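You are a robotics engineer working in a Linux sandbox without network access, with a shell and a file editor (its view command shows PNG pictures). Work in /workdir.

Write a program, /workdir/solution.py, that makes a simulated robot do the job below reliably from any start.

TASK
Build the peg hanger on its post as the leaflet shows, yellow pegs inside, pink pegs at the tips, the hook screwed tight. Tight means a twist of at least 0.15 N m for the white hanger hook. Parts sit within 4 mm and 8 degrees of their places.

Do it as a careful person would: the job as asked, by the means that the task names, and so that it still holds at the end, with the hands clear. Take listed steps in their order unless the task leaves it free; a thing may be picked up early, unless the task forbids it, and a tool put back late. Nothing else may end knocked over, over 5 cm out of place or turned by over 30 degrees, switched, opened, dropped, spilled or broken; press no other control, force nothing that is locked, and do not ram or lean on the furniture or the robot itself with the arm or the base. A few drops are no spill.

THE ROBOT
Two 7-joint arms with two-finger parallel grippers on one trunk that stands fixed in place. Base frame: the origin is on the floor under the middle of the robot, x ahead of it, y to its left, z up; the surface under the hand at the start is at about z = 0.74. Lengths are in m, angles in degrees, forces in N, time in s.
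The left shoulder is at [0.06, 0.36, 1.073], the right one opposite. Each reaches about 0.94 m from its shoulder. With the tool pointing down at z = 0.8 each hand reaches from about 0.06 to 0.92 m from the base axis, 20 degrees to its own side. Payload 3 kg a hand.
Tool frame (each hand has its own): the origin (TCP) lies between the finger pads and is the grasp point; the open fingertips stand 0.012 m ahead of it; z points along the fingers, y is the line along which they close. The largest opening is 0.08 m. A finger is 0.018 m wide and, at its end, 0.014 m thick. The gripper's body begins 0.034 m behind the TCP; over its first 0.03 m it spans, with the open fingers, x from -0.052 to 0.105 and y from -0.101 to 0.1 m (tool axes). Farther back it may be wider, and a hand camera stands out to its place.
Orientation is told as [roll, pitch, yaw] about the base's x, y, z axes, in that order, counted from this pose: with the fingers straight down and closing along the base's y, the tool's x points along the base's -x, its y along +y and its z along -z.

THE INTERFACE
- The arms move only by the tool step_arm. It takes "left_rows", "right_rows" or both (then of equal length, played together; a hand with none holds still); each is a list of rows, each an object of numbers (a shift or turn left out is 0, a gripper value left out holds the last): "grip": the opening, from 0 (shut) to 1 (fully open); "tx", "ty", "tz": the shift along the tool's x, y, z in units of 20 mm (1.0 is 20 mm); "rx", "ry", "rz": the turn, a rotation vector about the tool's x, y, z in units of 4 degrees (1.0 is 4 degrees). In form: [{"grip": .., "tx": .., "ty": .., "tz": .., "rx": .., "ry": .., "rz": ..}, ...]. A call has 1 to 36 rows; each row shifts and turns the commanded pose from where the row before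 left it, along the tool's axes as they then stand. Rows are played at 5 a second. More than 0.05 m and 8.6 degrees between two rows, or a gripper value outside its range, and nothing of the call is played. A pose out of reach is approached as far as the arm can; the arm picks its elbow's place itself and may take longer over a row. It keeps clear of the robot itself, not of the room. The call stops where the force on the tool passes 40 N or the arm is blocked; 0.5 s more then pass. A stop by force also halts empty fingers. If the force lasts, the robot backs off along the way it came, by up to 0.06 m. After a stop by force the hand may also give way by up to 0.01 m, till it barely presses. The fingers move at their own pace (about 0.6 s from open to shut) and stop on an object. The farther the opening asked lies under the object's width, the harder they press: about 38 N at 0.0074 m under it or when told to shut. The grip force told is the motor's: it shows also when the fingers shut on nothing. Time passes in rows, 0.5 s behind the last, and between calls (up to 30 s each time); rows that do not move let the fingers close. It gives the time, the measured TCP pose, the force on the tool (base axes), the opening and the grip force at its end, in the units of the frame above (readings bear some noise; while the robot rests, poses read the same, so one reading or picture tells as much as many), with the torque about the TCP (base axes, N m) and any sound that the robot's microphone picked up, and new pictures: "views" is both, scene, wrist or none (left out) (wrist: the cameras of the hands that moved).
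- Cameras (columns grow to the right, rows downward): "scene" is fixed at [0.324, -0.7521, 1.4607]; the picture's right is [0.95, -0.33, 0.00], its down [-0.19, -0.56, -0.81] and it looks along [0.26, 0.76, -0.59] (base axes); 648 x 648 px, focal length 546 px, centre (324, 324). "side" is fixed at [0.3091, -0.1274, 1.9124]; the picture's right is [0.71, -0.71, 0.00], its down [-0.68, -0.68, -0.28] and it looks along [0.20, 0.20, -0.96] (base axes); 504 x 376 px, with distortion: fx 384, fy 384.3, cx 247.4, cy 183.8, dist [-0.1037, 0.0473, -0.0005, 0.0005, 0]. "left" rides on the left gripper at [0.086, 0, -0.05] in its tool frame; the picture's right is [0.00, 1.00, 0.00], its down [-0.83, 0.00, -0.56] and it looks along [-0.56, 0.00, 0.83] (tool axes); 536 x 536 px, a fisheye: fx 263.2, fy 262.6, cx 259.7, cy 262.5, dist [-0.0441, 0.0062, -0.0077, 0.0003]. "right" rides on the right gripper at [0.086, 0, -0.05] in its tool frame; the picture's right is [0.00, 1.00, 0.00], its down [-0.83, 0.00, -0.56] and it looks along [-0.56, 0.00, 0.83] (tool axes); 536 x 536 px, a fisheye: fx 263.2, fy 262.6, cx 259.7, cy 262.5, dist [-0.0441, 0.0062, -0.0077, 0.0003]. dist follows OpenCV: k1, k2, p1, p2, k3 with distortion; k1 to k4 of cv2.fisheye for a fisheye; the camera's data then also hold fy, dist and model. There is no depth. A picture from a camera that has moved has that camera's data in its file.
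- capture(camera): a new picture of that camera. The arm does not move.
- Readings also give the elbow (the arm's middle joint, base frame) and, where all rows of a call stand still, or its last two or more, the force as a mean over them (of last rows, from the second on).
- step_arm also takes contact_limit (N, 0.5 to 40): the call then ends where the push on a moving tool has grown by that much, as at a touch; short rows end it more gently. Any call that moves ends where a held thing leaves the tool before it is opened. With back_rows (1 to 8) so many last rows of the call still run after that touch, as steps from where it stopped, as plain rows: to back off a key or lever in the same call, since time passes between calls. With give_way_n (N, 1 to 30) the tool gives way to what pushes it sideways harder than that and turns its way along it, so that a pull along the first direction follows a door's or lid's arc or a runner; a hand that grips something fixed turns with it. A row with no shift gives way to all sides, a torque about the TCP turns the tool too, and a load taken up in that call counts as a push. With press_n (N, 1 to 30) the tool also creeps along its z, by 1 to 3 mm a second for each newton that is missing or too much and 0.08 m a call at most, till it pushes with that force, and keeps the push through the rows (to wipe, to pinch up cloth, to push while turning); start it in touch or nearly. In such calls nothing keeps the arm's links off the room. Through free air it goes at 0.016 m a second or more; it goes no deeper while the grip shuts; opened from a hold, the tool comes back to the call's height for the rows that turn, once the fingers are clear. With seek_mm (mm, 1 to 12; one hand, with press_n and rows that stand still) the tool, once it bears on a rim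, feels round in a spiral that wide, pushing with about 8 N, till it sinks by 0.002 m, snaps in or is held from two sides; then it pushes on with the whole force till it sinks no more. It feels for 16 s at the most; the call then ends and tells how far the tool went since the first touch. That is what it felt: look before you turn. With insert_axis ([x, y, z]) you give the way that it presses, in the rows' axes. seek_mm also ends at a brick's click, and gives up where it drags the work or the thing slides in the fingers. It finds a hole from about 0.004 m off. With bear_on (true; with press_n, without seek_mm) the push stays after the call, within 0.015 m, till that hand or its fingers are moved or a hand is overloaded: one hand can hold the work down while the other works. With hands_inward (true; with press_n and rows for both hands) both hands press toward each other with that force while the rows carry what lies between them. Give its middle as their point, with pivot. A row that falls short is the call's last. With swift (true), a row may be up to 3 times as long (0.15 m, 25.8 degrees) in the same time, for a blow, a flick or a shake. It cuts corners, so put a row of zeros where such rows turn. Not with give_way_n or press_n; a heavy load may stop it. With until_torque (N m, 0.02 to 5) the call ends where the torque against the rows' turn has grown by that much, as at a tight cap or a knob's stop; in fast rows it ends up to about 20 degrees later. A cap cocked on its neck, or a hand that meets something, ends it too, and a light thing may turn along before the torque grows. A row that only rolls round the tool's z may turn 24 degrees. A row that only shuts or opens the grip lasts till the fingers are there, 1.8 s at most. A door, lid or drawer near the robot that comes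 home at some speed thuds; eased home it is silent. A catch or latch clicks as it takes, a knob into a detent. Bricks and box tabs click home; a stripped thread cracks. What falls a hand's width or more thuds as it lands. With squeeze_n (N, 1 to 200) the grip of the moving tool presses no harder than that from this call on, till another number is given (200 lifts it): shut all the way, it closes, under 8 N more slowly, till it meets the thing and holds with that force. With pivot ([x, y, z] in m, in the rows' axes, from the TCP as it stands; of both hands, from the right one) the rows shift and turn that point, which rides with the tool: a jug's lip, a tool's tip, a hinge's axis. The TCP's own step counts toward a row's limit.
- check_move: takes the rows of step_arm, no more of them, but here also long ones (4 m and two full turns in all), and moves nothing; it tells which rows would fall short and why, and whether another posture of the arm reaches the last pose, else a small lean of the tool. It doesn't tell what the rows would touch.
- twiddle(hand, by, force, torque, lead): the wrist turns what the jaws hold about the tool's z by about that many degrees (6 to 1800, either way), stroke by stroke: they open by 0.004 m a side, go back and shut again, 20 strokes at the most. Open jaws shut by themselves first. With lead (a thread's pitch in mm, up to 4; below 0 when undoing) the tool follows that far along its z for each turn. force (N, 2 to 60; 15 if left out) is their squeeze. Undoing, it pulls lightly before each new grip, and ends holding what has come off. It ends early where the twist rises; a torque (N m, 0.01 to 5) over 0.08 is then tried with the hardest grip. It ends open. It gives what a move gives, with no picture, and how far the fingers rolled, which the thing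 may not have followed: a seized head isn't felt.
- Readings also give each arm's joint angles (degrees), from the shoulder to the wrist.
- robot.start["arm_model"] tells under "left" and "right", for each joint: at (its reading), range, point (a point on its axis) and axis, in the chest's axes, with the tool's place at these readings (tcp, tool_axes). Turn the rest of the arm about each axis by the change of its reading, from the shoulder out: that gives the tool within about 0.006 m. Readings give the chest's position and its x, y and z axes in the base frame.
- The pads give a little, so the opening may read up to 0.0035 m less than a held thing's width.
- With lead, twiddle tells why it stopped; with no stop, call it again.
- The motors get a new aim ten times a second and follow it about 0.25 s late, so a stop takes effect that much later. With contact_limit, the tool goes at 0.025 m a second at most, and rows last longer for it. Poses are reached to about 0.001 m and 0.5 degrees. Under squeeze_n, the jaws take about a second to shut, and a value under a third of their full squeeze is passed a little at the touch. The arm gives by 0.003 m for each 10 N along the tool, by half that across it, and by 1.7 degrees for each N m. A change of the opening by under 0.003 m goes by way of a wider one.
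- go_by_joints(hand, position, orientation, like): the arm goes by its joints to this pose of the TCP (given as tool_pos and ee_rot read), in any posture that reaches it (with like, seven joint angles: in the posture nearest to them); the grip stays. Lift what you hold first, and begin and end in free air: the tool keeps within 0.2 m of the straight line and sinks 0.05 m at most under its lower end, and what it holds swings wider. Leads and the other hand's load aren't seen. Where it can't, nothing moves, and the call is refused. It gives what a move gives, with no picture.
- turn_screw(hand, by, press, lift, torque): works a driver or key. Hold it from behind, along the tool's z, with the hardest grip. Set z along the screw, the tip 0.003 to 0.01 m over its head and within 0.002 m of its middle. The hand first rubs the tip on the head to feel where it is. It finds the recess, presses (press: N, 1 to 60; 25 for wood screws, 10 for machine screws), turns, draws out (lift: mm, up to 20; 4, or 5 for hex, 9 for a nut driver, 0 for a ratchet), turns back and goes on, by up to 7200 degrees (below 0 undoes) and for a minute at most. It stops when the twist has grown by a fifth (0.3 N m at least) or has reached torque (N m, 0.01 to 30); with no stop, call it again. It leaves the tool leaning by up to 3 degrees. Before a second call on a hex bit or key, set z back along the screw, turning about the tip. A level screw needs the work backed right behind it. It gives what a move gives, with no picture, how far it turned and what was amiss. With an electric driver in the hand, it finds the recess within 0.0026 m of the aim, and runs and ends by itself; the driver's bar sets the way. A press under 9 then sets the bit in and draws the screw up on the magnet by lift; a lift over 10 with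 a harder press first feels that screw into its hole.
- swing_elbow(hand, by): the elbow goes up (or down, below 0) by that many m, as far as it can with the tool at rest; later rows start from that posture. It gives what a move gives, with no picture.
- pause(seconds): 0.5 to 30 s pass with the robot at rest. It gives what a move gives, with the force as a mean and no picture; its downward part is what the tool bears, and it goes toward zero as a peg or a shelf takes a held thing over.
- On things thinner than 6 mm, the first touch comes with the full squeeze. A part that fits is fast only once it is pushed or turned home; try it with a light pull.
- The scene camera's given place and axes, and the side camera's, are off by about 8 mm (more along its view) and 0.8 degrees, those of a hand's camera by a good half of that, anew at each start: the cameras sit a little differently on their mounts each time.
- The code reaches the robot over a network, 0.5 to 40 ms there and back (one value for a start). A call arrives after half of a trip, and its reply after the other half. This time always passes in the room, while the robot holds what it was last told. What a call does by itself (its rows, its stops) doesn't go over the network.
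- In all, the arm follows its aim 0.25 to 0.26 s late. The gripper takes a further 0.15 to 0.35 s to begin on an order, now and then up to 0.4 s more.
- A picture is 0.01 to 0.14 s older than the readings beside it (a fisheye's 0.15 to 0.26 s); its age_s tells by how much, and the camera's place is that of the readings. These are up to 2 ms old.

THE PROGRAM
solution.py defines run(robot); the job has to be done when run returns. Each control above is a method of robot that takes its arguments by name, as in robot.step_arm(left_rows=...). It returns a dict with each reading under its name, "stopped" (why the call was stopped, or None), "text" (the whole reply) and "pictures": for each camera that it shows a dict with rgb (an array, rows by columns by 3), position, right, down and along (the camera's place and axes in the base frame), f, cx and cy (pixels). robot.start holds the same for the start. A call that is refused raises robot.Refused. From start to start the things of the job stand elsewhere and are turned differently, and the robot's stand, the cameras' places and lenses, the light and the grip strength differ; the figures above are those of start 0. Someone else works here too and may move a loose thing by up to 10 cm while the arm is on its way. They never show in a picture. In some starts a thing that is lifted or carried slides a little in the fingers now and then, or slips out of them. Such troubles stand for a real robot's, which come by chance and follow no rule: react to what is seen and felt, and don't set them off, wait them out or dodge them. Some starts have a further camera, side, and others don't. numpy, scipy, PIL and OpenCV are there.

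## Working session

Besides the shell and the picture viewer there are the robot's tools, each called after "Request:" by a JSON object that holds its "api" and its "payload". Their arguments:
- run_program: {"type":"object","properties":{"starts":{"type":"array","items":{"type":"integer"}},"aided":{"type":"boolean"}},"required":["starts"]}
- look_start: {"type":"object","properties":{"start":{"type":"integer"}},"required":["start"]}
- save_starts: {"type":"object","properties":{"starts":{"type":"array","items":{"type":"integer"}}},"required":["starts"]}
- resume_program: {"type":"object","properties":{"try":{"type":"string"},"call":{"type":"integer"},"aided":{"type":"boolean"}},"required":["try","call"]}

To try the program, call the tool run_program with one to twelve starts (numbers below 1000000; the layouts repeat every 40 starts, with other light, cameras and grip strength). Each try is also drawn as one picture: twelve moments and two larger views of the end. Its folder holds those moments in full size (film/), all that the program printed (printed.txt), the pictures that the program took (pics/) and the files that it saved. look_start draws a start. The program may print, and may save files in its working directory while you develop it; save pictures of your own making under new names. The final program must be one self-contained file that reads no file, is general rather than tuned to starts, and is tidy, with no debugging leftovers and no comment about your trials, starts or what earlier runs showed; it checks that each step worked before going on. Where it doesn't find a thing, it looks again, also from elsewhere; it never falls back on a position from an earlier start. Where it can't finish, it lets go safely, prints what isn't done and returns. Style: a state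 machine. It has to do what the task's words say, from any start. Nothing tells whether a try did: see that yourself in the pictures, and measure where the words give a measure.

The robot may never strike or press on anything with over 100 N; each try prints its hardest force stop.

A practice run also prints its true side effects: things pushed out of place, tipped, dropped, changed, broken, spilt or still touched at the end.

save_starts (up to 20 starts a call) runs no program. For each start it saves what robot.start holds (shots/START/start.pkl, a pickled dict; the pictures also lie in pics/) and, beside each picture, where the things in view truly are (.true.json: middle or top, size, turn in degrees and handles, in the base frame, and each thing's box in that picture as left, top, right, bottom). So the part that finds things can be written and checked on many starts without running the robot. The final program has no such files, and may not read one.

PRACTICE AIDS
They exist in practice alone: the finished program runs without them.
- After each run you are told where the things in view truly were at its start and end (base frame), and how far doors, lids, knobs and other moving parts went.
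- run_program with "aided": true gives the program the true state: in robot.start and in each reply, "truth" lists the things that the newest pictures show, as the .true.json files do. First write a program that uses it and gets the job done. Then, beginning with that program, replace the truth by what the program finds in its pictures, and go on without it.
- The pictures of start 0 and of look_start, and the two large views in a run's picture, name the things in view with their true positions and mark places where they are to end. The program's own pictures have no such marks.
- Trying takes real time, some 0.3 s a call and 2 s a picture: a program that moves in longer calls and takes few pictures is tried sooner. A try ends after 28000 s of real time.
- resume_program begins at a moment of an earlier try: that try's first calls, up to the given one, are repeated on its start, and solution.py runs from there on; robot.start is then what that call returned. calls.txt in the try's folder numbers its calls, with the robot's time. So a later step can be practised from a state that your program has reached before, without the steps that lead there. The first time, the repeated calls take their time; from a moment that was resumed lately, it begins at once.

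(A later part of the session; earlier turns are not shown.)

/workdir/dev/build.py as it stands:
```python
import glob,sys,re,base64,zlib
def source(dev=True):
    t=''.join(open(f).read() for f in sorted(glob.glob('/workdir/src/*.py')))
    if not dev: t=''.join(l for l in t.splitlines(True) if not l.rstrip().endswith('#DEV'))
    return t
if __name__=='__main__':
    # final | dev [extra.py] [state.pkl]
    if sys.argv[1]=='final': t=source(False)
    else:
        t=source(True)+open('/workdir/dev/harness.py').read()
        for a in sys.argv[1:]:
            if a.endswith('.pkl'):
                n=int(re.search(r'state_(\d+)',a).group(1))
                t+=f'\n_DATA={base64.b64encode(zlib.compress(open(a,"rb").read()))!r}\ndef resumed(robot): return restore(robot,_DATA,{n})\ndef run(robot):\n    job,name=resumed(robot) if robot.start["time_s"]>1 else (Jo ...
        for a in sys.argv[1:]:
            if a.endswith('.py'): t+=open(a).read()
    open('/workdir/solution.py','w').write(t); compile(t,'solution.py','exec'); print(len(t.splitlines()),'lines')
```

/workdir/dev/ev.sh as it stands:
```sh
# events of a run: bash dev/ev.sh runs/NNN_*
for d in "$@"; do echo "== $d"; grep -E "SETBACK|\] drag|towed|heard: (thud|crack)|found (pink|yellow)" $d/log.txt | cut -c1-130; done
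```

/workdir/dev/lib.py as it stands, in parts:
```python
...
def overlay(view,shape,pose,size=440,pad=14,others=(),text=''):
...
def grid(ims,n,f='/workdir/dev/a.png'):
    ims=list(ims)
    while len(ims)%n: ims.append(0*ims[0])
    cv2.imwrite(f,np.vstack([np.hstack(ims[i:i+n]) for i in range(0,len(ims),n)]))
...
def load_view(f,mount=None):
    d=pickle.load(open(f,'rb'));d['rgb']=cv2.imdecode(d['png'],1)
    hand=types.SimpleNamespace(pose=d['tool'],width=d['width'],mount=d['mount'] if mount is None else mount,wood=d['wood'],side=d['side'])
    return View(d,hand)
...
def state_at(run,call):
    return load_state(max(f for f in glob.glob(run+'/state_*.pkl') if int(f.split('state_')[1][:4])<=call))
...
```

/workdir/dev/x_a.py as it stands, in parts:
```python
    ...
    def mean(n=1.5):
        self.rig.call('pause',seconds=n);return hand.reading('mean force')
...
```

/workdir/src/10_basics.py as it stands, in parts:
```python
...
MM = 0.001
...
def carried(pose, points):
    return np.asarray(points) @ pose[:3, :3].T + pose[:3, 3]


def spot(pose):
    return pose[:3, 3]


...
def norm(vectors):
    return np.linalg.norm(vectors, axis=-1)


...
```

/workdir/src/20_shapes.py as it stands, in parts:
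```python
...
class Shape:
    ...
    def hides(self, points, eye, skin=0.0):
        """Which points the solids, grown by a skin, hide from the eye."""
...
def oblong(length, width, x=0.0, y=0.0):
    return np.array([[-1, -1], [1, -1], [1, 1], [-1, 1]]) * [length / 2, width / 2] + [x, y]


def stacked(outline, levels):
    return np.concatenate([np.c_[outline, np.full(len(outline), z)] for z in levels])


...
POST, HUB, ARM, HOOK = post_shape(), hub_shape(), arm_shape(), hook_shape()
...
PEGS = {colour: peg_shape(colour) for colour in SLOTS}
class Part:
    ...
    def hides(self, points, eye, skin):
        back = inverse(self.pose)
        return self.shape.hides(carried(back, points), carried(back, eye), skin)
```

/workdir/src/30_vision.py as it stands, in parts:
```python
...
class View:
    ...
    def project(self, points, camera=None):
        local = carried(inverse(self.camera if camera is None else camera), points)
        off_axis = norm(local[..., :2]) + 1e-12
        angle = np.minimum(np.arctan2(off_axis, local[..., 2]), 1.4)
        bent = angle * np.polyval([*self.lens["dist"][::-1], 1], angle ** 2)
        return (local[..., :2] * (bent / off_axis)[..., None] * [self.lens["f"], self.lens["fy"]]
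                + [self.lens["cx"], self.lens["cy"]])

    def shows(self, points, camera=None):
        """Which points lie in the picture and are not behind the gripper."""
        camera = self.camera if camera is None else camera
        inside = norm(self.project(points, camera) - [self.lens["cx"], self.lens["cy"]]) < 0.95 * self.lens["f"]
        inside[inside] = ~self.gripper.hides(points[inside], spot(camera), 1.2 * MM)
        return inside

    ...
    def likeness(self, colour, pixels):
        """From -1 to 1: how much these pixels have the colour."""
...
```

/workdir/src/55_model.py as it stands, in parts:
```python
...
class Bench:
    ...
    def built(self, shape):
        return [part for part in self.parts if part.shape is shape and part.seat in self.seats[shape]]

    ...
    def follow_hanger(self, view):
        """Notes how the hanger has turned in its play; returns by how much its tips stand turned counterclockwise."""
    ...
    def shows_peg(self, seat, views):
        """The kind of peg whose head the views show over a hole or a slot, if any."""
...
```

Request:
{"api": "run_program", "payload": {"starts": [42,43,44,45,48,50,53,54]}}

```text
start 42: the program ran to its end; ended at 1011 s after 704 calls; force stops 0; side effects: none; picture: runs/026_start42/film.png
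truly, at the start (base frame, m): white hanger hub middle [0.685, -0.089, 0.765], turned -7.0 degrees; blue hanger arm middle [0.732, 0.286, 0.75], turned 30.0 degrees; yellow hanger peg middle [0.557, -0.236, 0.778], turned -90.0 degrees; pink hanger peg middle [0.557, -0.286, 0.778], turned -90.0 degrees; blue hanger arm middle [0.596, 0.399, 0.75], turned 10.0 degrees; yellow hanger peg middle [0.603, -0.336, 0.778], turned -90.0 degrees; pink hanger peg middle [0.603, -0.236, 0.778], turned -90.0 degrees; blue hanger arm middle [0.857, 0.409, 0.75], turned 9.0 degrees; yellow hanger peg middle [0.557, -0.336, 0.778], turned -90.0 degrees; pink hanger peg middle [0.603, -0.286, 0.778], turned -90.0 degrees; blue hanger arm middle [0.562, -0.062, 0.75], turned 106.0 degrees; yellow hanger peg middle [0.649, -0.285, 0.778], turned -90.0 degrees; pink hanger peg middle [0.649, -0.235, 0.778], turned -90.0 degrees; blue hanger arm middle [0.498, 0.081, 0.75], turned 170.0 degrees; yellow hanger peg middle [0.649, -0.335, 0.778], turned -90.0 degrees; pink hanger peg middle [0.695, -0.335, 0.778], turned -90.0 degrees
truly, at the end (base frame, m): white hanger hub middle [0.66, 0.05, 0.843], turned 30.0 degrees; blue hanger arm middle [0.66, 0.141, 0.846], turned 90.0 degrees; yellow hanger peg middle [0.743, 0.097, 0.822], turned -148.0 degrees; pink hanger peg middle [0.66, 0.193, 0.822], turned -89.0 degrees; blue hanger arm middle [0.581, 0.004, 0.846], turned -150.0 degrees; yellow hanger peg middle [0.66, -0.046, 0.822], turned -91.0 degrees; pink hanger peg middle [0.785, 0.121, 0.822], turned 30.0 degrees; blue hanger arm middle [0.66, -0.042, 0.846], turned -90.0 degrees; yellow hanger peg middle [0.66, 0.145, 0.822], turned -90.0 degrees; pink hanger peg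 middle [0.536, -0.023, 0.822], turned 30.0 degrees; blue hanger arm middle [0.739, 0.003, 0.846], turned -30.0 degrees; yellow hanger peg middle [0.577, 0.097, 0.822], turned 150.0 degrees; pink hanger peg middle [0.785, -0.023, 0.822], turned -30.0 degrees; blue hanger arm middle [0.58, 0.095, 0.846], turned 151.0 degrees; yellow hanger peg middle [0.578, 0.001, 0.822], turned -150.0 degrees; pink hanger peg middle [0.659, -0.095, 0.822], turned -90.0 degrees
The hanger is built.

start 43: the program ran to its end; ended at 1068 s after 743 calls; force stops 0; side effects: none; picture: runs/026_start43/film.png
truly, at the start (base frame, m): white hanger hub middle [0.783, -0.204, 0.765], turned 67.0 degrees; blue hanger arm middle [0.721, 0.317, 0.75], turned 88.0 degrees; yellow hanger peg middle [0.403, -0.132, 0.778], turned -57.0 degrees; pink hanger peg middle [0.43, -0.174, 0.778], turned -57.0 degrees; blue hanger arm middle [0.595, 0.317, 0.75], turned -111.0 degrees; yellow hanger peg middle [0.496, -0.19, 0.778], turned -57.0 degrees; pink hanger peg middle [0.441, -0.107, 0.778], turned -57.0 degrees; blue hanger arm middle [0.517, 0.03, 0.75], turned 167.0 degrees; yellow hanger peg middle [0.458, -0.216, 0.778], turned -57.0 degrees; pink hanger peg middle [0.469, -0.149, 0.778], turned -57.0 degrees; blue hanger arm middle [0.49, 0.256, 0.75], turned -39.0 degrees; yellow hanger peg middle [0.507, -0.123, 0.778], turned -57.0 degrees; pink hanger peg middle [0.48, -0.081, 0.778], turned -57.0 degrees; blue hanger arm middle [0.67, 0.453, 0.75], turned 84.0 degrees; yellow hanger peg middle [0.535, -0.165, 0.778], turned -57.0 degrees; pink hanger peg middle [0.573, -0.14, 0.778], turned -57.0 degrees
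truly, at the end (base frame, m): white hanger hub middle [0.66, 0.05, 0.843], turned 90.0 degrees; blue hanger arm middle [0.58, 0.096, 0.846], turned 150.0 degrees; yellow hanger peg middle [0.577, 0.002, 0.822], turned 31.0 degrees; pink hanger peg middle [0.66, -0.093, 0.822], turned -90.0 degrees; blue hanger arm middle [0.659, 0.142, 0.846], turned 91.0 degrees; yellow hanger peg middle [0.742, 0.098, 0.822], turned -150.0 degrees; pink hanger peg middle [0.784, 0.122, 0.822], turned -150.0 degrees; blue hanger arm middle [0.581, 0.004, 0.846], turned -150.0 degrees; yellow hanger peg middle [0.576, 0.098, 0.822], turned -29.0 degrees; pink hanger peg middle [0.536, -0.022, 0.822], turned 30.0 degrees; blue hanger arm middle [0.66, -0.041, 0.846], turned -90.0 degrees; yellow hanger peg middle [0.743, 0.003, 0.822], turned 150.0 degrees; pink hanger peg middle [0.658, 0.194, 0.822], turned -89.0 degrees; blue hanger arm middle [0.739, 0.005, 0.846], turned -30.0 degrees; yellow hanger peg middle [0.66, -0.045, 0.822], turned -90.0 degrees; pink hanger peg middle [0.535, 0.122, 0.822], turned -30.0 degrees
Setback: the arm is not where it was.
Setback: a pink peg has left its slot.
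The hanger is built.

start 44: the program ran to its end; ended at 1169 s after 789 calls; force stops 0; side effects: none; picture: runs/026_start44/film.png
truly, at the start (base frame, m): white hanger hub middle [0.633, -0.021, 0.765], turned 49.0 degrees; blue hanger arm middle [0.546, 0.494, 0.75], turned 127.0 degrees; yellow hanger peg middle [0.59, -0.155, 0.778], turned -107.0 degrees; pink hanger peg middle [0.576, -0.203, 0.778], turned -107.0 degrees; blue hanger arm middle [0.835, 0.222, 0.75], turned 90.0 degrees; yellow hanger peg middle [0.606, -0.264, 0.778], turned -107.0 degrees; pink hanger peg middle [0.634, -0.168, 0.778], turned -107.0 degrees; blue hanger arm middle [0.513, 0.102, 0.75], turned 176.0 degrees; yellow hanger peg middle [0.562, -0.251, 0.778], turned -107.0 degrees; pink hanger peg middle [0.62, -0.216, 0.778], turned -107.0 degrees; blue hanger arm middle [0.499, 0.276, 0.75], turned 160.0 degrees; yellow hanger peg middle [0.664, -0.229, 0.778], turned -107.0 degrees; pink hanger peg middle [0.678, -0.181, 0.778], turned -107.0 degrees; blue hanger arm middle [0.683, 0.321, 0.75], turned -41.0 degrees; yellow hanger peg middle [0.65, -0.277, 0.778], turned -107.0 degrees; pink hanger peg middle [0.694, -0.29, 0.778], turned -107.0 degrees
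truly, at the end (base frame, m): white hanger hub middle [0.71, 0.1, 0.843], turned 29.0 degrees; blue hanger arm middle [0.789, 0.053, 0.846], turned -31.0 degrees; yellow hanger peg middle [0.792, 0.051, 0.822], turned 149.0 degrees; pink hanger peg middle [0.836, 0.169, 0.822], turned 30.0 degrees; blue hanger arm middle [0.631, 0.147, 0.846], turned 150.0 degrees; yellow hanger peg middle [0.626, 0.051, 0.822], turned -149.0 degrees; pink hanger peg middle [0.71, 0.244, 0.822], turned -90.0 degrees; blue hanger arm middle [0.79, 0.144, 0.846], turned 29.0 degrees; yellow hanger peg middle [0.794, 0.146, 0.822], turned -151.0 degrees; pink hanger peg middle [0.586, 0.027, 0.822], turned -151.0 degrees; blue hanger arm middle [0.71, 0.191, 0.846], turned 90.0 degrees; yellow hanger peg middle [0.627, 0.149, 0.822], turned 150.0 degrees; pink hanger peg middle [0.834, 0.026, 0.822], turned 149.0 degrees; blue hanger arm middle [0.709, 0.008, 0.846], turned -90.0 degrees; yellow hanger peg middle [0.709, 0.004, 0.822], turned -90.0 degrees; pink hanger peg middle [0.585, 0.174, 0.822], turned 150.0 degrees
The hanger is built.

start 45: the program ran to its end; ended at 1214 s after 851 calls; force stops 0; side effects: none; picture: runs/026_start45/film.png
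truly, at the start (base frame, m): white hanger hub middle [0.943, -0.272, 0.765], turned 91.0 degrees; blue hanger arm middle [0.626, 0.216, 0.75], turned 85.0 degrees; yellow hanger peg middle [0.506, -0.1, 0.778], turned -89.0 degrees; pink hanger peg middle [0.507, -0.15, 0.778], turned -89.0 degrees; blue hanger arm middle [0.53, 0.375, 0.75], turned 75.0 degrees; yellow hanger peg middle [0.554, -0.2, 0.778], turned -89.0 degrees; pink hanger peg middle [0.552, -0.1, 0.778], turned -89.0 degrees; blue hanger arm middle [0.66, 0.408, 0.75], turned -107.0 degrees; yellow hanger peg middle [0.508, -0.2, 0.778], turned -89.0 degrees; pink hanger peg middle [0.553, -0.15, 0.778], turned -89.0 degrees; blue hanger arm middle [0.89, 0.368, 0.75], turned 67.0 degrees; yellow hanger peg middle [0.599, -0.149, 0.778], turned -89.0 degrees; pink hanger peg middle [0.598, -0.099, 0.778], turned -89.0 degrees; blue hanger arm middle [0.362, 0.153, 0.75], turned 105.0 degrees; yellow hanger peg middle [0.6, -0.199, 0.778], turned -89.0 degrees; pink hanger peg middle [0.646, -0.198, 0.778], turned -89.0 degrees
truly, at the end (base frame, m): white hanger hub middle [0.66, 0.05, 0.843], turned 150.0 degrees; blue hanger arm middle [0.739, 0.095, 0.846], turned 30.0 degrees; yellow hanger peg middle [0.742, 0.002, 0.822], turned -30.0 degrees; pink hanger peg middle [0.784, 0.122, 0.822], turned -150.0 degrees; blue hanger arm middle [0.58, 0.004, 0.846], turned -150.0 degrees; yellow hanger peg middle [0.659, 0.146, 0.822], turned -89.0 degrees; pink hanger peg middle [0.66, -0.094, 0.822], turned -90.0 degrees; blue hanger arm middle [0.739, 0.004, 0.846], turned -30.0 degrees; yellow hanger peg middle [0.743, 0.097, 0.822], turned -150.0 degrees; pink hanger peg middle [0.784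, -0.022, 0.822], turned -30.0 degrees; blue hanger arm middle [0.659, -0.042, 0.846], turned -90.0 degrees; yellow hanger peg middle [0.659, -0.046, 0.822], turned -91.0 degrees; pink hanger peg middle [0.659, 0.194, 0.822], turned -91.0 degrees; blue hanger arm middle [0.581, 0.095, 0.846], turned 150.0 degrees; yellow hanger peg middle [0.577, 0.097, 0.822], turned 150.0 degrees; pink hanger peg middle [0.535, -0.022, 0.822], turned 31.0 degrees
Setback: the arm slipped out.
solution.py:1893: UserWarning: Gimbal lock detected. Setting third angle to zero since it is not possible to uniquely determine all angles.
  state = state()
The hanger is built.

start 48: the program ran to its end; ended at 1256 s after 816 calls; force stops 0; side effects: none; picture: runs/026_start48/film.png
truly, at the start (base frame, m): white hanger hub middle [0.732, -0.198, 0.765], turned -7.0 degrees; blue hanger arm middle [0.512, 0.269, 0.75], turned 122.0 degrees; yellow hanger peg middle [0.495, -0.117, 0.778], turned -122.0 degrees; pink hanger peg middle [0.468, -0.159, 0.778], turned -122.0 degrees; blue hanger arm middle [0.73, 0.364, 0.75], turned 98.0 degrees; yellow hanger peg middle [0.48, -0.226, 0.778], turned -122.0 degrees; pink hanger peg middle [0.534, -0.142, 0.778], turned -122.0 degrees; blue hanger arm middle [0.684, 0.232, 0.75], turned 167.0 degrees; yellow hanger peg middle [0.441, -0.202, 0.778], turned -122.0 degrees; pink hanger peg middle [0.507, -0.184, 0.778], turned -122.0 degrees; blue hanger arm middle [0.524, 0.02, 0.75], turned 133.0 degrees; yellow hanger peg middle [0.546, -0.209, 0.778], turned -122.0 degrees; pink hanger peg middle [0.572, -0.167, 0.778], turned -122.0 degrees; blue hanger arm middle [0.756, 0.141, 0.75], turned -33.0 degrees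; yellow hanger peg middle [0.519, -0.251, 0.778], turned -122.0 degrees; pink hanger peg middle [0.558, -0.276, 0.778], turned -122.0 degrees
truly, at the end (base frame, m): white hanger hub middle [0.66, 0.1, 0.843], turned 30.0 degrees; blue hanger arm middle [0.58, 0.146, 0.846], turned 151.0 degrees; yellow hanger peg middle [0.66, 0.004, 0.822], turned -88.0 degrees; pink hanger peg middle [0.784, 0.172, 0.822], turned -149.0 degrees; blue hanger arm middle [0.58, 0.054, 0.846], turned -149.0 degrees; yellow hanger peg middle [0.66, 0.195, 0.822], turned -90.0 degrees; pink hanger peg middle [0.785, 0.029, 0.822], turned 150.0 degrees; blue hanger arm middle [0.66, 0.191, 0.846], turned 90.0 degrees; yellow hanger peg middle [0.743, 0.148, 0.822], turned -150.0 degrees; pink hanger peg middle [0.66, 0.244, 0.822], turned -90.0 degrees; blue hanger arm middle [0.739, 0.146, 0.846], turned 30.0 degrees; yellow hanger peg middle [0.743, 0.052, 0.822], turned 150.0 degrees; pink hanger peg middle [0.66, -0.044, 0.822], turned -89.0 degrees; blue hanger arm middle [0.66, 0.008, 0.846], turned -90.0 degrees; yellow hanger peg middle [0.576, 0.148, 0.822], turned -29.0 degrees; pink hanger peg middle [0.535, 0.027, 0.822], turned -149.0 degrees
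Setback: the hub slipped out.
Setback: a yellow peg has left its slot.
Setback: a yellow peg has left its slot.
Setback: a yellow peg has left its slot.
Setback: a yellow peg has left its slot.
Setback: a yellow peg has left its slot.
Setback: a yellow peg has left its slot.
Setback: a yellow peg has left its slot.
Setback: a yellow peg has left its slot.
Setback: a yellow peg has left its slot.
Not done: 1 x yellow peg not placed

start 50: the program ran to its end; ended at 1103 s after 759 calls; force stops 0; side effects: none; picture: runs/026_start50/film.png
truly, at the start (base frame, m): white hanger hub middle [0.56, -0.077, 0.765], turned 44.0 degrees; blue hanger arm middle [0.504, 0.34, 0.75], turned 35.0 degrees; yellow hanger peg middle [0.518, -0.221, 0.778], turned -86.0 degrees; pink hanger peg middle [0.522, -0.271, 0.778], turned -86.0 degrees; blue hanger arm middle [0.642, 0.436, 0.75], turned 110.0 degrees; yellow hanger peg middle [0.572, -0.317, 0.778], turned -86.0 degrees; pink hanger peg middle [0.564, -0.217, 0.778], turned -86.0 degrees; blue hanger arm middle [0.416, 0.178, 0.75], turned 103.0 degrees; yellow hanger peg middle [0.526, -0.32, 0.778], turned -86.0 degrees; pink hanger peg middle [0.568, -0.267, 0.778], turned -86.0 degrees; blue hanger arm middle [0.719, 0.192, 0.75], turned 34.0 degrees; yellow hanger peg middle [0.614, -0.263, 0.778], turned -86.0 degrees; pink hanger peg middle [0.61, -0.214, 0.778], turned -86.0 degrees; blue hanger arm middle [0.565, 0.188, 0.75], turned 63.0 degrees; yellow hanger peg middle [0.618, -0.313, 0.778], turned -86.0 degrees; pink hanger peg middle [0.664, -0.31, 0.778], turned -86.0 degrees
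truly, at the end (base frame, m): white hanger hub middle [0.66, 0.05, 0.843], turned -150.0 degrees; blue hanger arm middle [0.58, 0.095, 0.846], turned 151.0 degrees; yellow hanger peg middle [0.742, 0.001, 0.822], turned 149.0 degrees; pink hanger peg middle [0.661, 0.194, 0.822], turned -89.0 degrees; blue hanger arm middle [0.739, 0.004, 0.846], turned -31.0 degrees; yellow hanger peg middle [0.661, -0.046, 0.822], turned -89.0 degrees; pink hanger peg middle [0.785, 0.122, 0.822], turned -150.0 degrees; blue hanger arm middle [0.661, 0.142, 0.846], turned 90.0 degrees; yellow hanger peg middle [0.743, 0.098, 0.822], turned -150.0 degrees; pink hanger peg middle [0.535, 0.12, 0.822], turned -28.0 degrees; blue hanger arm middle [0.74, 0.096, 0.846], turned 30.0 degrees; yellow hanger peg middle [0.66, 0.146, 0.822], turned -90.0 degrees; pink hanger peg middle [0.784, -0.023, 0.822], turned -30.0 degrees; blue hanger arm middle [0.581, 0.004, 0.846], turned -150.0 degrees; yellow hanger peg middle [0.577, 0.098, 0.822], turned 152.0 degrees; pink hanger peg middle [0.661, -0.094, 0.822], turned -89.0 degrees
Setback: the arm slipped out.
solution.py:1893: UserWarning: Gimbal lock detected. Setting third angle to zero since it is not possible to uniquely determine all angles.
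  state = state()
The hanger is built.

start 53: the program ran to its end; ended at 1206 s after 824 calls; force stops 0; side effects: none; picture: runs/026_start53/film.png
truly, at the start (base frame, m): white hanger hub middle [0.495, 0.016, 0.765], turned 23.0 degrees; blue hanger arm middle [0.5, 0.182, 0.75], turned -96.0 degrees; yellow hanger peg middle [0.622, -0.155, 0.778], turned -100.0 degrees; pink hanger peg middle [0.613, -0.205, 0.778], turned -100.0 degrees; blue hanger arm middle [0.673, 0.287, 0.75], turned -127.0 degrees; yellow hanger peg middle [0.65, -0.262, 0.778], turned -100.0 degrees; pink hanger peg middle [0.667, -0.163, 0.778], turned -100.0 degrees; blue hanger arm middle [0.711, 0.198, 0.75], turned 7.0 degrees; yellow hanger peg middle [0.604, -0.254, 0.778], turned -100.0 degrees; pink hanger peg middle [0.659, -0.213, 0.778], turned -100.0 degrees; blue hanger arm middle [0.803, 0.089, 0.75], turned -105.0 degrees; yellow hanger peg middle [0.704, -0.221, 0.778], turned -100.0 degrees; pink hanger peg middle [0.713, -0.171, 0.778], turned -100.0 degrees; blue hanger arm middle [0.741, 0.487, 0.75], turned 73.0 degrees; yellow hanger peg middle [0.695, -0.27, 0.778], turned -100.0 degrees; pink hanger peg middle [0.74, -0.278, 0.778], turned -100.0 degrees
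truly, at the end (base frame, m): white hanger hub middle [0.71, 0.1, 0.843], turned 30.0 degrees; blue hanger arm middle [0.71, 0.008, 0.846], turned -90.0 degrees; yellow hanger peg middle [0.793, 0.052, 0.822], turned 150.0 degrees; pink hanger peg middle [0.833, 0.173, 0.822], turned -148.0 degrees; blue hanger arm middle [0.71, 0.191, 0.846], turned 90.0 degrees; yellow hanger peg middle [0.626, 0.147, 0.822], turned 150.0 degrees; pink hanger peg middle [0.834, 0.028, 0.822], turned -32.0 degrees; blue hanger arm middle [0.631, 0.053, 0.846], turned -149.0 degrees; yellow hanger peg middle [0.709, 0.196, 0.822], turned -89.0 degrees; pink hanger peg middle [0.709, 0.243, 0.822], turned -90.0 degrees; blue hanger arm middle [0.63, 0.145, 0.846], turned 151.0 degrees; yellow hanger peg middle [0.627, 0.051, 0.822], turned -149.0 degrees; pink hanger peg middle [0.586, 0.026, 0.822], turned -150.0 degrees; blue hanger arm middle [0.789, 0.054, 0.846], turned -30.0 degrees; yellow hanger peg middle [0.71, 0.004, 0.822], turned -90.0 degrees; pink hanger peg middle [0.584, 0.171, 0.822], turned 151.0 degrees
Setback: the arm slipped out.
Setback: the yellow peg slipped out.
The hanger is built.

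start 54: the program ran to its end; ended at 1102 s after 739 calls; force stops 0; side effects: none; picture: runs/026_start54/film.png
truly, at the start (base frame, m): white hanger hub middle [0.747, -0.189, 0.765], turned -178.0 degrees; blue hanger arm middle [0.478, 0.17, 0.75], turned -98.0 degrees; yellow hanger peg middle [0.414, -0.136, 0.778], turned -58.0 degrees; pink hanger peg middle [0.44, -0.178, 0.778], turned -58.0 degrees; blue hanger arm middle [0.657, -0.111, 0.75], turned -84.0 degrees; yellow hanger peg middle [0.505, -0.197, 0.778], turned -58.0 degrees; pink hanger peg middle [0.453, -0.111, 0.778], turned -58.0 degrees; blue hanger arm middle [0.546, 0.109, 0.75], turned 94.0 degrees; yellow hanger peg middle [0.466, -0.221, 0.778], turned -58.0 degrees; pink hanger peg middle [0.479, -0.154, 0.778], turned -58.0 degrees; blue hanger arm middle [0.731, 0.309, 0.75], turned 60.0 degrees; yellow hanger peg middle [0.518, -0.13, 0.778], turned -58.0 degrees; pink hanger peg middle [0.492, -0.087, 0.778], turned -58.0 degrees; blue hanger arm middle [0.717, 0.179, 0.75], turned -147.0 degrees; yellow hanger peg middle [0.544, -0.173, 0.778], turned -58.0 degrees; pink hanger peg middle [0.584, -0.149, 0.778], turned -58.0 degrees
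truly, at the end (base frame, m): white hanger hub middle [0.66, 0.05, 0.843], turned -150.0 degrees; blue hanger arm middle [0.581, 0.096, 0.846], turned 150.0 degrees; yellow hanger peg middle [0.577, 0.002, 0.822], turned 30.0 degrees; pink hanger peg middle [0.659, -0.094, 0.822], turned -90.0 degrees; blue hanger arm middle [0.659, -0.042, 0.846], turned -90.0 degrees; yellow hanger peg middle [0.743, 0.096, 0.822], turned -150.0 degrees; pink hanger peg middle [0.785, 0.12, 0.822], turned -151.0 degrees; blue hanger arm middle [0.581, 0.004, 0.846], turned -150.0 degrees; yellow hanger peg middle [0.577, 0.098, 0.822], turned -30.0 degrees; pink hanger peg middle [0.535, -0.022, 0.822], turned 31.0 degrees; blue hanger arm middle [0.661, 0.141, 0.846], turned 90.0 degrees; yellow hanger peg middle [0.743, 0.002, 0.822], turned 151.0 degrees; pink hanger peg middle [0.661, 0.193, 0.822], turned -91.0 degrees; blue hanger arm middle [0.74, 0.095, 0.846], turned 30.0 degrees; yellow hanger peg middle [0.659, -0.046, 0.822], turned -89.0 degrees; pink hanger peg middle [0.536, 0.121, 0.822], turned -29.0 degrees
The hanger is built.
```

```bash
cd /workdir; bash dev/ev.sh runs/026_* | cut -c1-120; tail -40 runs/026_start48/log.txt | cut -c1-150
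```

```text
== runs/026_start42
== runs/026_start43
[ 149.8 c103 v20] SETBACK approach the arm is not where it was
[ 512.4 c360 v54]   towed [ 404.4 -189.9  816.3] [ 1.234e+02  1.000e-01 -1.799e+02] [ 2.8   0.99 -0.61]
[1029.4 c727 v93] SETBACK inspect a pink peg has left its slot
== runs/026_start44
== runs/026_start45
[ 355.6 c251 v35]   SOUND heard: thud
[ 355.6 c251 v35] SETBACK carry the arm slipped out
[ 602.4 c424 v57]   towed [ 600.3 -236.5  816.5] [-8.910e+01 -1.000e-01 -1.797e+02] [0.88 2.06 0.59]
== runs/026_start48
[  98.7 c62 v15] SETBACK carry the hub slipped out
[ 994.0 c690 v95] SETBACK inspect a yellow peg has left its slot
[1025.0 c705 v100] SETBACK inspect a yellow peg has left its slot
[1061.0 c725 v105] SETBACK inspect a yellow peg has left its slot
[1091.7 c740 v110] SETBACK inspect a yellow peg has left its slot
[1123.0 c755 v115] SETBACK inspect a yellow peg has left its slot
[1154.3 c770 v120] SETBACK inspect a yellow peg has left its slot
[1185.9 c785 v125] SETBACK inspect a yellow peg has left its slot
[1216.9 c800 v130] SETBACK inspect a yellow peg has left its slot
[1248.8 c815 v135] SETBACK inspect a yellow peg has left its slot
== runs/026_start50
[ 288.3 c203 v32] drag left [972.1 374.9 740. ] [-167.    0.    0.] tool [910.9 359.6 767.9] [149.3  31.3 180. ] [-0.039
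[ 343.1 c227 v37] SETBACK carry the arm slipped out
== runs/026_start53
[  73.5 c54 v14] drag left [817.7 142.2 740. ] [-104.8    0.     0. ] tool [821.9 141.  775.5] [157.9   5.6 180. ] [0.01
[ 239.4 c140 v26] SETBACK carry the arm slipped out
[ 790.3 c516 v72]   SOUND heard: thud
[ 790.3 c516 v72] SETBACK carry the yellow peg slipped out
[ 803.8 c526 v75]   found yellow peg [673.4 -82.2 798. ] [39.8  0.   0. ] 0.77
== runs/026_start54
[  75.8 c51 v14] drag right [651.2 -56.3 740. ] [-83.3   0.    0. ] tool [ 652.8 -121.8  766.6] [179. -12. 180.] [ 0.008
[ 560.0 c370 v52]   towed [ 408.6 -198.7  816.3] [ 1.217e+02 -1.000e-01  1.799e+02] [3.47 1.59 0.62]
[1216.9 c800 v130]   refit pink peg [661.2 -43.9 846. ] [-87.6  -0.1  -0.1] moved [0.6 0.5] match 0.79
[1216.9 c800 v130]   refit pink peg [534.6 171.9 845.2] [ 1.516e+02 -1.000e-01  2.000e-01] moved [0.3 0.5] match 0.76
[1216.9 c800 v130]   twist [ 0.6 -0.1 -0.3 -0.1  0.4  0.1]
[1216.9 c800 v130]   refit pink peg [784.8  27.4 845.4] [150.3   0.3  -0.3] moved [0.7 0.4] match 0.66
[1216.9 c800 v130]   refit pink peg [785.  171.6 845.7] [-1.49e+02 -1.00e-01 -0.00e+00] moved [1.5 0.4] match 0.75
[1216.9 c800 v130]   refit pink peg [535.   27.6 846.4] [-146.8   -0.5    0.4] moved [2.1 0.7] match 0.64
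[1216.9 c800 v130]   refit pink peg [661.5 243.5 846. ] [-91.4   0.1   0.2] moved [0.7 0.3] match 0.72
[1216.9 c800 v130]   refit pink peg [660.5 -44.2 846. ] [-88.7  -0.1  -0.1] moved [0.7 0.6] match 0.55
[1216.9 c800 v130]   refit pink peg [533.6 171.1 845.3] [ 1.507e+02 -1.000e-01  2.000e-01] moved [2.5 0.4] match 0.81
[1216.9 c800 v130]   twist [-0.1 -0.1 -0.  -0.6  0.6]
[1216.9 c800 v130] SETBACK inspect a yellow peg has left its slot
[1216.9 c800 v130] STATE recover 04:01:33
[1216.9 c800 v130] STATE search 04:01:33
[1235.1 c809 v133]   refit pink peg [784.7  27.6 845.4] [149.8   0.2  -0.2] moved [1.1 1. ] match 0.75
[1235.1 c809 v133]   refit pink peg [783.6 173.2 845.7] [-1.495e+02 -1.000e-01 -0.000e+00] moved [0.9 1. ] match 0.76
[1235.1 c809 v133]   refit pink peg [534.9  27.6 846.5] [-146.7   -0.5    0.5] moved [1.3 0.4] match 0.73
[1235.1 c809 v133]   refit pink peg [659.5 243.4 846. ] [-90.7   0.2   0.3] moved [0.7 0.2] match 0.72
[1235.1 c809 v133]   refit pink peg [659.7 -44.4 846. ] [-88.2  -0.1  -0.1] moved [1.5 0.6] match 0.84
[1235.1 c809 v133]   refit pink peg [533.1 171.  845.2] [ 1.529e+02 -1.000e-01 -0.000e+00] moved [1.  1.8] match 0.78
[1235.1 c809 v133]   twist [-0.1  0.7 -0.   0.2 -0.1  0.7]
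[1235.1 c809 v133]   read seat yellow peg 0.76
[1235.1 c809 v133] STATE search 04:01:54
[1235.1 c809 v133] STATE choose 04:01:54
[1235.1 c809 v133] STATE inspect 04:01:54
[1248.8 c815 v135]   refit pink peg [785.7  28.8 845.4] [ 1.498e+02  3.000e-01 -1.000e-01] moved [1.6 0.1] match 0.68
[1248.8 c815 v135]   refit pink peg [785.5 171.5 845.7] [-1.5e+02 -1.0e-01  0.0e+00] moved [2.5 0.5] match 0.72
[1248.8 c815 v135]   refit pink peg [534.   28.7 846.4] [-147.2   -0.6    0.7] moved [1.4 0.6] match 0.75
[1248.8 c815 v135]   refit pink peg [660.7 244.5 846. ] [-90.4   0.2   0.3] moved [1.6 0.3] match 0.86
[1248.8 c815 v135]   refit pink peg [660.8 -43.4 846. ] [-87.9  -0.1   0. ] moved [1.5 0.3] match 0.74
[1248.8 c815 v135]   refit pink peg [534.7 172.3 845.2] [152.8  -0.2   0. ] moved [2.  0.1] match 0.77
[1248.8 c815 v135]   twist [ 0.6 -0.2 -0.6 -0.3  0.3 -0.1]
[1248.8 c815 v135]   refit pink peg [784.6  27.7 845.4] [149.5   0.2  -0.3] moved [0.5 0.2] match 0.7
[1248.8 c815 v135]   refit pink peg [784.7 171.8 845.7] [-1.492e+02 -1.000e-01 -0.000e+00] moved [2.  1.3] match 0.69
[1248.8 c815 v135]   refit pink peg [535.1  27.8 846.5] [-147.5   -0.5    0.5] moved [2.6 0.3] match 0.65
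[1248.8 c815 v135]   refit pink peg [660.9 243.7 845.9] [-91.5   0.1   0.3] moved [1.3 0.6] match 0.76
[1248.8 c815 v135]   refit pink peg [659.4 -44.  846. ] [-89.2  -0.1  -0. ] moved [0.6 0.8] match 0.59
[1248.8 c815 v135]   refit pink peg [533.4 171.2 845.2] [ 1.518e+02 -2.000e-01  1.000e-01] moved [3.  0.5] match 0.78
[1248.8 c815 v135]   twist [-0.   0.  -0.1 -0.3  0.6]
[1248.8 c815 v135] SETBACK inspect a yellow peg has left its slot
[1248.8 c815 v135] STATE give_up 04:02:12
```

View /workdir/runs/026_start48/film.png

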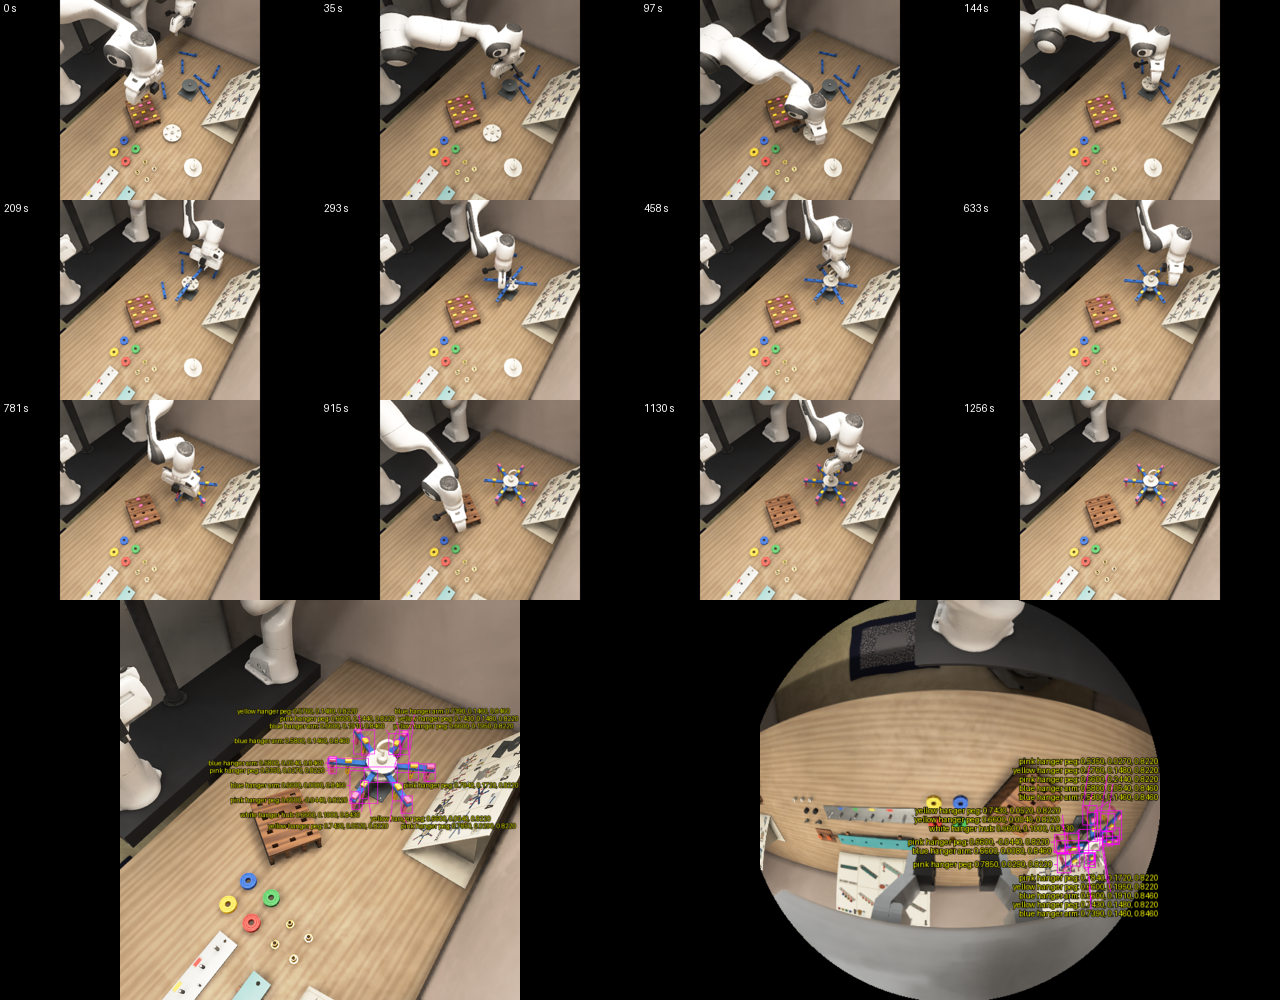

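```bash
cd /workdir; cat dev/lib.py; ls runs/026_start48/ | grep state | tail -8; grep -n "SETBACK inspect" runs/026_start43/log.txt; sed -n 1,120p src/30_vision.py
```

```text
import sys,pickle,glob,json,time,types
sys.path.insert(0,'/workdir/dev')
import build
for _f in sorted(glob.glob('/workdir/src/*.py')): exec(compile(open(_f).read(),_f,'exec'))
def rpy_pose(p,rpy):
    T=shift(*p);T[:3,:3]=Rotation.from_euler('xyz',rpy,degrees=True).as_matrix();return T@DOWN
def fake(pic,read,h,mount=None,wood=None):
    hand=types.SimpleNamespace(pose=rpy_pose(read[h+'_tool_pos'],read[h+'_ee_rot']),width=read[h+'_gripper_width'],mount=MOUNT if mount is None else mount,wood=wood,side=h)
    return View(pic,hand)
def start_views(k):
    s=pickle.load(open(f'/workdir/shots/{k}/start.pkl','rb'))
    return {h:fake(s['pictures'][h],s,h) for h in('left','right')}
def truth(k):
    out={}
    for f in glob.glob(f'/workdir/shots/{k}/pics/*.true.json'):
        for t in json.load(open(f))['things']: out[(t['name'],tuple(t['centre']))]=t
    return list(out.values())
def true_part(t):
    T=shift(*t['centre'])@turn(z=t['yaw']);n=t['name']
    if 'hub' in n: return Part(HUB,T@shift(z=-.025))
    if 'arm' in n: return Part(ARM,T@shift(-.0558,0,-.01))
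    return Part(PEGS[n.split()[0]],T@shift(z=.0245))
def old_views(run):
    p=pickle.load(open('/workdir/dev/p0.pkl','rb'));out=[]
    for f in sorted(glob.glob(run+'/shot_*.pkl')):
        d=pickle.load(open(f,'rb'));h=d['cam']
        v=fake(d,d['read'],h,nudged(MOUNT,[p[h[0]+k] for k in 'xyzabc']));v.name=d['name'];out.append(v)
    return out
def overlay(view,shape,pose,size=440,pad=14,others=(),text=''):
    eye=carried(inverse(pose),spot(view.camera));P,T=shape.outline(eye);W=carried(pose,P)
    ok=~shape.hides(P,eye,-.15*MM)&view.shows(W)
    for o in others: ok&=~o.hides(W,spot(view.camera),0.)
    allp=view.project(W);uv=allp[ok];b=uv if len(uv) else allp
    c=(b.min(0)+b.max(0))/2;r=(b.max(0)-b.min(0)).max()/2+pad;k=size/2/r
    A=np.array([[-k,0,size/2+k*c[0]],[0,-k,size/2+k*c[1]]]);im=cv2.warpAffine(view.image[:,:,::-1].astype(np.uint8),A,(size,size),flags=cv2.INTER_CUBIC)
    for q in uv: cv2.circle(im,tuple(int(v) for v in (A[:,:2]@q+A[:,2])*16),18,(0,0,255) if shape.colour!='pink' else (0,255,0),-1,cv2.LINE_AA,4)
    cv2.putText(im,text,(4,16),0,.5,(0,0,0),3);cv2.putText(im,text,(4,16),0,.5,(0,255,0),1)
    return im
def grid(ims,n,f='/workdir/dev/a.png'):
    ims=list(ims)
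    while len(ims)%n: ims.append(0*ims[0])
    cv2.imwrite(f,np.vstack([np.hstack(ims[i:i+n]) for i in range(0,len(ims),n)]))
def say(T): return f'{(spot(T)*1000).round(1)} {Rotation.from_matrix(T[:3,:3]).as_euler("ZYX",degrees=True).round(1)}'
def load_view(f,mount=None):
    d=pickle.load(open(f,'rb'));d['rgb']=cv2.imdecode(d['png'],1)
    hand=types.SimpleNamespace(pose=d['tool'],width=d['width'],mount=d['mount'] if mount is None else mount,wood=d['wood'],side=d['side'])
    return View(d,hand)
def run_views(run): return [load_view(f) for f in sorted(glob.glob(run+'/view_*.pkl'))]
def plot(x,ys,ylim,title='',size=(220,200),marks=()):
    im=np.full((size[1],size[0],3),255,np.uint8);X=lambda v:(v-x[0])/(x[-1]-x[0])*size[0];Y=lambda v:(ylim[1]-v)/(ylim[1]-ylim[0])*size[1]
    cv2.line(im,(0,int(Y(0))),(size[0],int(Y(0))),(200,200,200));cv2.rectangle(im,(0,0),(size[0]-1,size[1]-1),(150,150,150))
    for m in marks: cv2.line(im,(int(X(m)),0),(int(X(m)),size[1]),(0,200,0))
    for y,c in zip(ys,((0,0,0),(0,0,255),(255,0,0),(0,160,0))):
        ok=np.isfinite(y);cv2.polylines(im,[np.int32(np.c_[X(np.asarray(x)),Y(np.asarray(y))][ok]*16)],False,c,1,cv2.LINE_AA,4)
    cv2.putText(im,title,(3,14),0,.45,(0,0,0),1);return im

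LOG=[]
def log(*a): LOG.append(a)
def load_state(f):
    import io
    shapes={s.name:s for s in (POST,HUB,ARM,HOOK,RACK,LEAFLET,*PEGS.values())}
    class U(pickle.Unpickler):
        def persistent_load(self,p): return {'shape':shapes.get(p[1]),'rig':None,'view':None,'eye':EYE,'class':globals().get(p[1])}[p[0]]
    return U(open(f,'rb')).load()[0]
def state_at(run,call):
    return load_state(max(f for f in glob.glob(run+'/state_*.pkl') if int(f.split('state_')[1][:4])<=call))
def checkpoint(*a): pass
state_0794_inspect.pkl
state_0794_search.pkl
state_0800_recover.pkl
state_0800_search.pkl
state_0809_choose.pkl
state_0809_inspect.pkl
state_0809_search.pkl
state_0815_give_up.pkl
670:[1029.4 c727 v93] SETBACK inspect a pink peg has left its slot


# ---------------------------------------------------------------- pictures

MOUNT = shift(0.086, 0, -0.05) @ turn(y=-34.25) @ turn(z=90)


def gripper_shape(width):
    """The fingers and the body of a gripper, in the tool's frame."""
    shape = Shape("gripper", None)
    shape.solid(oblong(46, 206), -60, -34)
    for side in (-1, 1):
        for inner, outer, back, front in ((0, 14, -6, 12), (2, 20, -14, -6), (6, 26, -34, -14)):
            middle = side * (width / MM + inner + outer) / 2
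            shape.solid(oblong(19 if front > 0 else 22, outer - inner, 0, middle), back, front)
    return shape


def ramp(value, middle, half):
    return np.clip((value - middle) / half, -1, 1)


class View:
    """A picture of a hand camera, with the hand as it then stood."""

    def __init__(self, picture, hand):
        self.lens = {key: picture[key] for key in ("f", "fy", "cx", "cy", "dist")}
        self.image = picture["rgb"].astype(np.float32)
        self.hand, self.tool = hand, hand.pose
        self.gripper = Part(gripper_shape(hand.width), hand.pose)
        logs = np.log(cv2.GaussianBlur(self.image, (0, 0), 0.7) + 6)
        self.tone = np.dstack([logs[..., 1], logs[..., 0] - logs[..., 1], logs[..., 2] - logs[..., 1]])
        self.wood = self.table_tone()

    @property
    def camera(self):
        return self.tool @ self.hand.mount

    def project(self, points, camera=None):
        local = carried(inverse(self.camera if camera is None else camera), points)
        off_axis = norm(local[..., :2]) + 1e-12
        angle = np.minimum(np.arctan2(off_axis, local[..., 2]), 1.4)
        bent = angle * np.polyval([*self.lens["dist"][::-1], 1], angle ** 2)
        return (local[..., :2] * (bent / off_axis)[..., None] * [self.lens["f"], self.lens["fy"]]
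                + [self.lens["cx"], self.lens["cy"]])

    def shows(self, points, camera=None):
        """Which points lie in the picture and are not behind the gripper."""
        camera = self.camera if camera is None else camera
        inside = norm(self.project(points, camera) - [self.lens["cx"], self.lens["cy"]]) < 0.95 * self.lens["f"]
        inside[inside] = ~self.gripper.hides(points[inside], spot(camera), 1.2 * MM)
        return inside

    def table_tone(self):
        """Brightness, redness and blueness of the wood that the picture shows."""
        points = np.mgrid[0.34:0.9:0.015, -0.45:0.5:0.015, TABLE:TABLE:1j].reshape(3, -1).T
        points = points[self.shows(points)]
        points = points[np.argsort(norm(points - spot(self.camera)))[:1200]]
        tones = sample(self.tone, self.project(points)[None])[0]
        if self.hand.wood is None:
            return np.median(tones, 0)
        alike = tones[norm(tones[:, 1:] - self.hand.wood[1:]) < 0.12]
        return np.median(alike, 0) if len(alike) > 60 else self.hand.wood

    def likeness(self, colour, pixels):
        """From -1 to 1: how much these pixels have the colour."""
        light, red, blue = np.moveaxis(sample(self.tone, pixels) - self.wood, -1, 0)
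        tests = {
            "blue": [ramp(blue - red, 0.72, 0.2), ramp(-red, 0.2, 0.1)],
            "grey": [ramp(blue - red - 0.25 * light, 0.32, 0.1), ramp(red - blue, -0.95, 0.15)],
            "white": [ramp(light + 0.7 * (blue - red), 0.3, 0.2), ramp(red - blue, -0.55, 0.1),
                      ramp(-red, 0.03, 0.05), ramp(blue, -0.05, 0.08)],
            "yellow": [ramp(-blue - 0.7 * red, 0.3, 0.15), ramp(red, -0.4, 0.1)],
            "pink": [ramp(blue + red, 0.45, 0.15), ramp(red, 0.1, 0.1), ramp(blue, 0.15, 0.1)],
        }
        return np.max([np.min(tests[name], 0) for name in colour.split(" or ")], 0)

    def edges_near(self, pixels, normals, radius, colour):
        """For each pixel, the offset along its normal to the best edge and that edge's strength.

        An edge of a brightly coloured thing must have that colour on one side.
        """
        steps = np.arange(-radius - 2, radius + 2.01, 0.5)
        lines = pixels[:, None] + steps[:, None] * normals[:, None]
        along = normals[:, None, ::-1] * [1, -1]
        profile = sum(sample(self.image, lines + k * along, cv2.INTER_CUBIC) for k in (-1, 0, 1)) / 3
        slope = 2 * norm(gaussian_filter1d(profile, 1.2, axis=1, order=1))
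        inner, reach = slope[:, 1:-1], steps[1:-1] / radius
        peaks = (inner > slope[:, 2:]) & (inner >= slope[:, :-2]) & (abs(reach) <= 1)
        if colour in ("blue", "yellow", "pink"):
            peaks &= maximum_filter1d(self.likeness(colour, lines), 9, axis=1)[:, 1:-1] > -0.5
        merit = peaks * np.sqrt(inner) * np.exp(-reach ** 2)
        best, rows = merit.argmax(1) + 1, np.arange(len(pixels))
        before, top, after = (slope[rows, best + k] for k in (-1, 0, 1))
        offsets = steps[best] + 0.25 * (before - after) / np.minimum(before - 2 * top + after, -1e-6)
        return offsets, top * peaks.any(1)


def sample(image, pixels, how=cv2.INTER_LINEAR):
    return cv2.remap(image, np.ascontiguousarray(pixels, np.float32), None, how)


# ---------------------------------------------------------------- fitting outlines

COARSE = (8, 5, 3, 2, 1.5, 1.5)
FINE = (4, 2.5, 1.5, 1.5)


def align(shape, views, locate, spreads, radii, others=(), start=0.0):
    """Fits a shape's edges to the views.

    locate(values, view) gives the camera's and the shape's pose; spreads tells how far
    each value may stray from zero. Returns the values and the share of edges that match.
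    """
    spreads = np.array(spreads, float)
    free = np.flatnonzero(spreads)
    values, prior = np.zeros(len(spreads)) + start, np.diag(spreads[free] ** -2)
    for radius in radii:
        terms = [edge_terms(shape, view, locate, values, free, radius, others) for view in views]
        slopes, offsets, weights = (np.concatenate(column) for column in zip(*terms))
```

```bash
cd /workdir; cat > dev/t50.py <<'E'
from lib import *
ims=[]
for run,call,vs in (('runs/026_start48',815,(134,135)),('runs/026_start43',727,(92,93))):
    job=state_at(run,call-1); b=job.bench
    views=[load_view(f'{run}/view_{v:03d}.pkl') for v in vs]
    for v in views: b.follow_hanger(v)
    for peg in [p for s in PEGS.values() for p in b.built(s)]:
        top = carried(peg.seat.pose, stacked(np.r_[oblong(17, 11), oblong(17, 0), oblong(0, 11)], [9.6]) * MM)
        blinds=b.built(HOOK)+b.built(ARM)
        row=[]
        for view in sorted(views, key=lambda view: norm(spot(view.camera) - spot(peg.seat.pose))):
            ok=view.shows(top).all(), not any(part.hides(top, spot(view.camera), 0.0).any() for part in blinds)
            row.append((ok,round(float(view.likeness(peg.shape.colour, view.project(top)[None]).mean()),2)))
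        r=b.shows_peg(peg.seat,views)
        print(peg.shape.colour,(spot(peg.pose)*1e3).round(),row,r is peg.shape)
        if r is not peg.shape:
            ims+= [overlay(v,peg.shape,peg.pose,300,40) for v in views]
    ims+=[cv2.resize(v.image[:,:,::-1].astype(np.uint8),(300,300)) for v in views]
grid(ims,4)
E
ls runs/026_start48 | grep view | tail -3; cd dev; sed -i 's#runs/026#/workdir/runs/026#g' t50.py; python t50.py
```

```text
view_133.pkl
view_134.pkl
view_135.pkl
yellow [577. 148. 846.] [((np.True_, True), 1.0), ((np.True_, True), 1.0)] True
yellow [662. 195. 847.] [((np.True_, True), 0.06), ((np.True_, True), 0.9)] True
yellow [659.   4. 846.] [((np.True_, True), 0.05), ((np.True_, True), -0.66)] True
yellow [744. 147. 847.] [((np.True_, True), -0.49), ((np.True_, False), -0.46)] False
yellow [576.  52. 847.] [((np.True_, True), -0.68), ((np.True_, True), 0.62)] False
yellow [742.  52. 847.] [((np.True_, True), -0.62), ((np.True_, True), -0.36)] False
pink [533. 171. 845.] [((np.True_, True), 1.0), ((np.True_, True), 1.0)] True
pink [535.  28. 847.] [((np.True_, True), -0.17), ((np.True_, True), 0.73)] True
pink [660. -43. 846.] [((np.True_, True), -0.31), ((np.True_, True), -0.53)] True
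pink [785.  28. 845.] [((np.True_, True), -0.59), ((np.True_, True), -0.28)] False
pink [661. 244. 846.] [((np.True_, True), 0.57), ((np.True_, True), 0.66)] True
pink [785. 172. 846.] [((np.True_, True), 0.02), ((np.True_, True), 0.67)] True
yellow [576.  98. 846.] [((np.True_, True), 1.0), ((np.True_, True), 1.0)] True
yellow [577.   2. 846.] [((np.True_, True), 0.04), ((np.True_, True), 0.95)] True
yellow [743.  97. 846.] [((np.True_, True), 0.27), ((np.True_, True), 0.79)] True
yellow [660. -44. 848.] [((np.True_, True), 0.96), ((np.True_, True), -0.07)] True
yellow [742.   2. 847.] [((np.True_, True), -0.35), ((np.True_, True), 0.65)] True
yellow [661. 146. 846.] [((np.True_, True), 0.48), ((np.True_, True), 0.98)] True
pink [660. -93. 847.] [((np.True_, True), 0.69), ((np.True_, True), -0.15)] True
pink [535. -23. 846.] [((np.True_, True), 0.07), ((np.True_, True), 1.0)] True
pink [784. 121. 846.] [((np.True_, True), 0.32), ((np.False_, True), 1.0)] True
pink [660. 196. 845.] [((np.True_, True), 0.33), ((np.True_, True), 0.59)] True
pink [534. 122. 846.] [((np.True_, True), 1.0), ((np.True_, True), 1.0)] True
pink [784. -21. 847.] [((np.True_, True), -0.51), ((np.True_, True), 0.67)] False
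```

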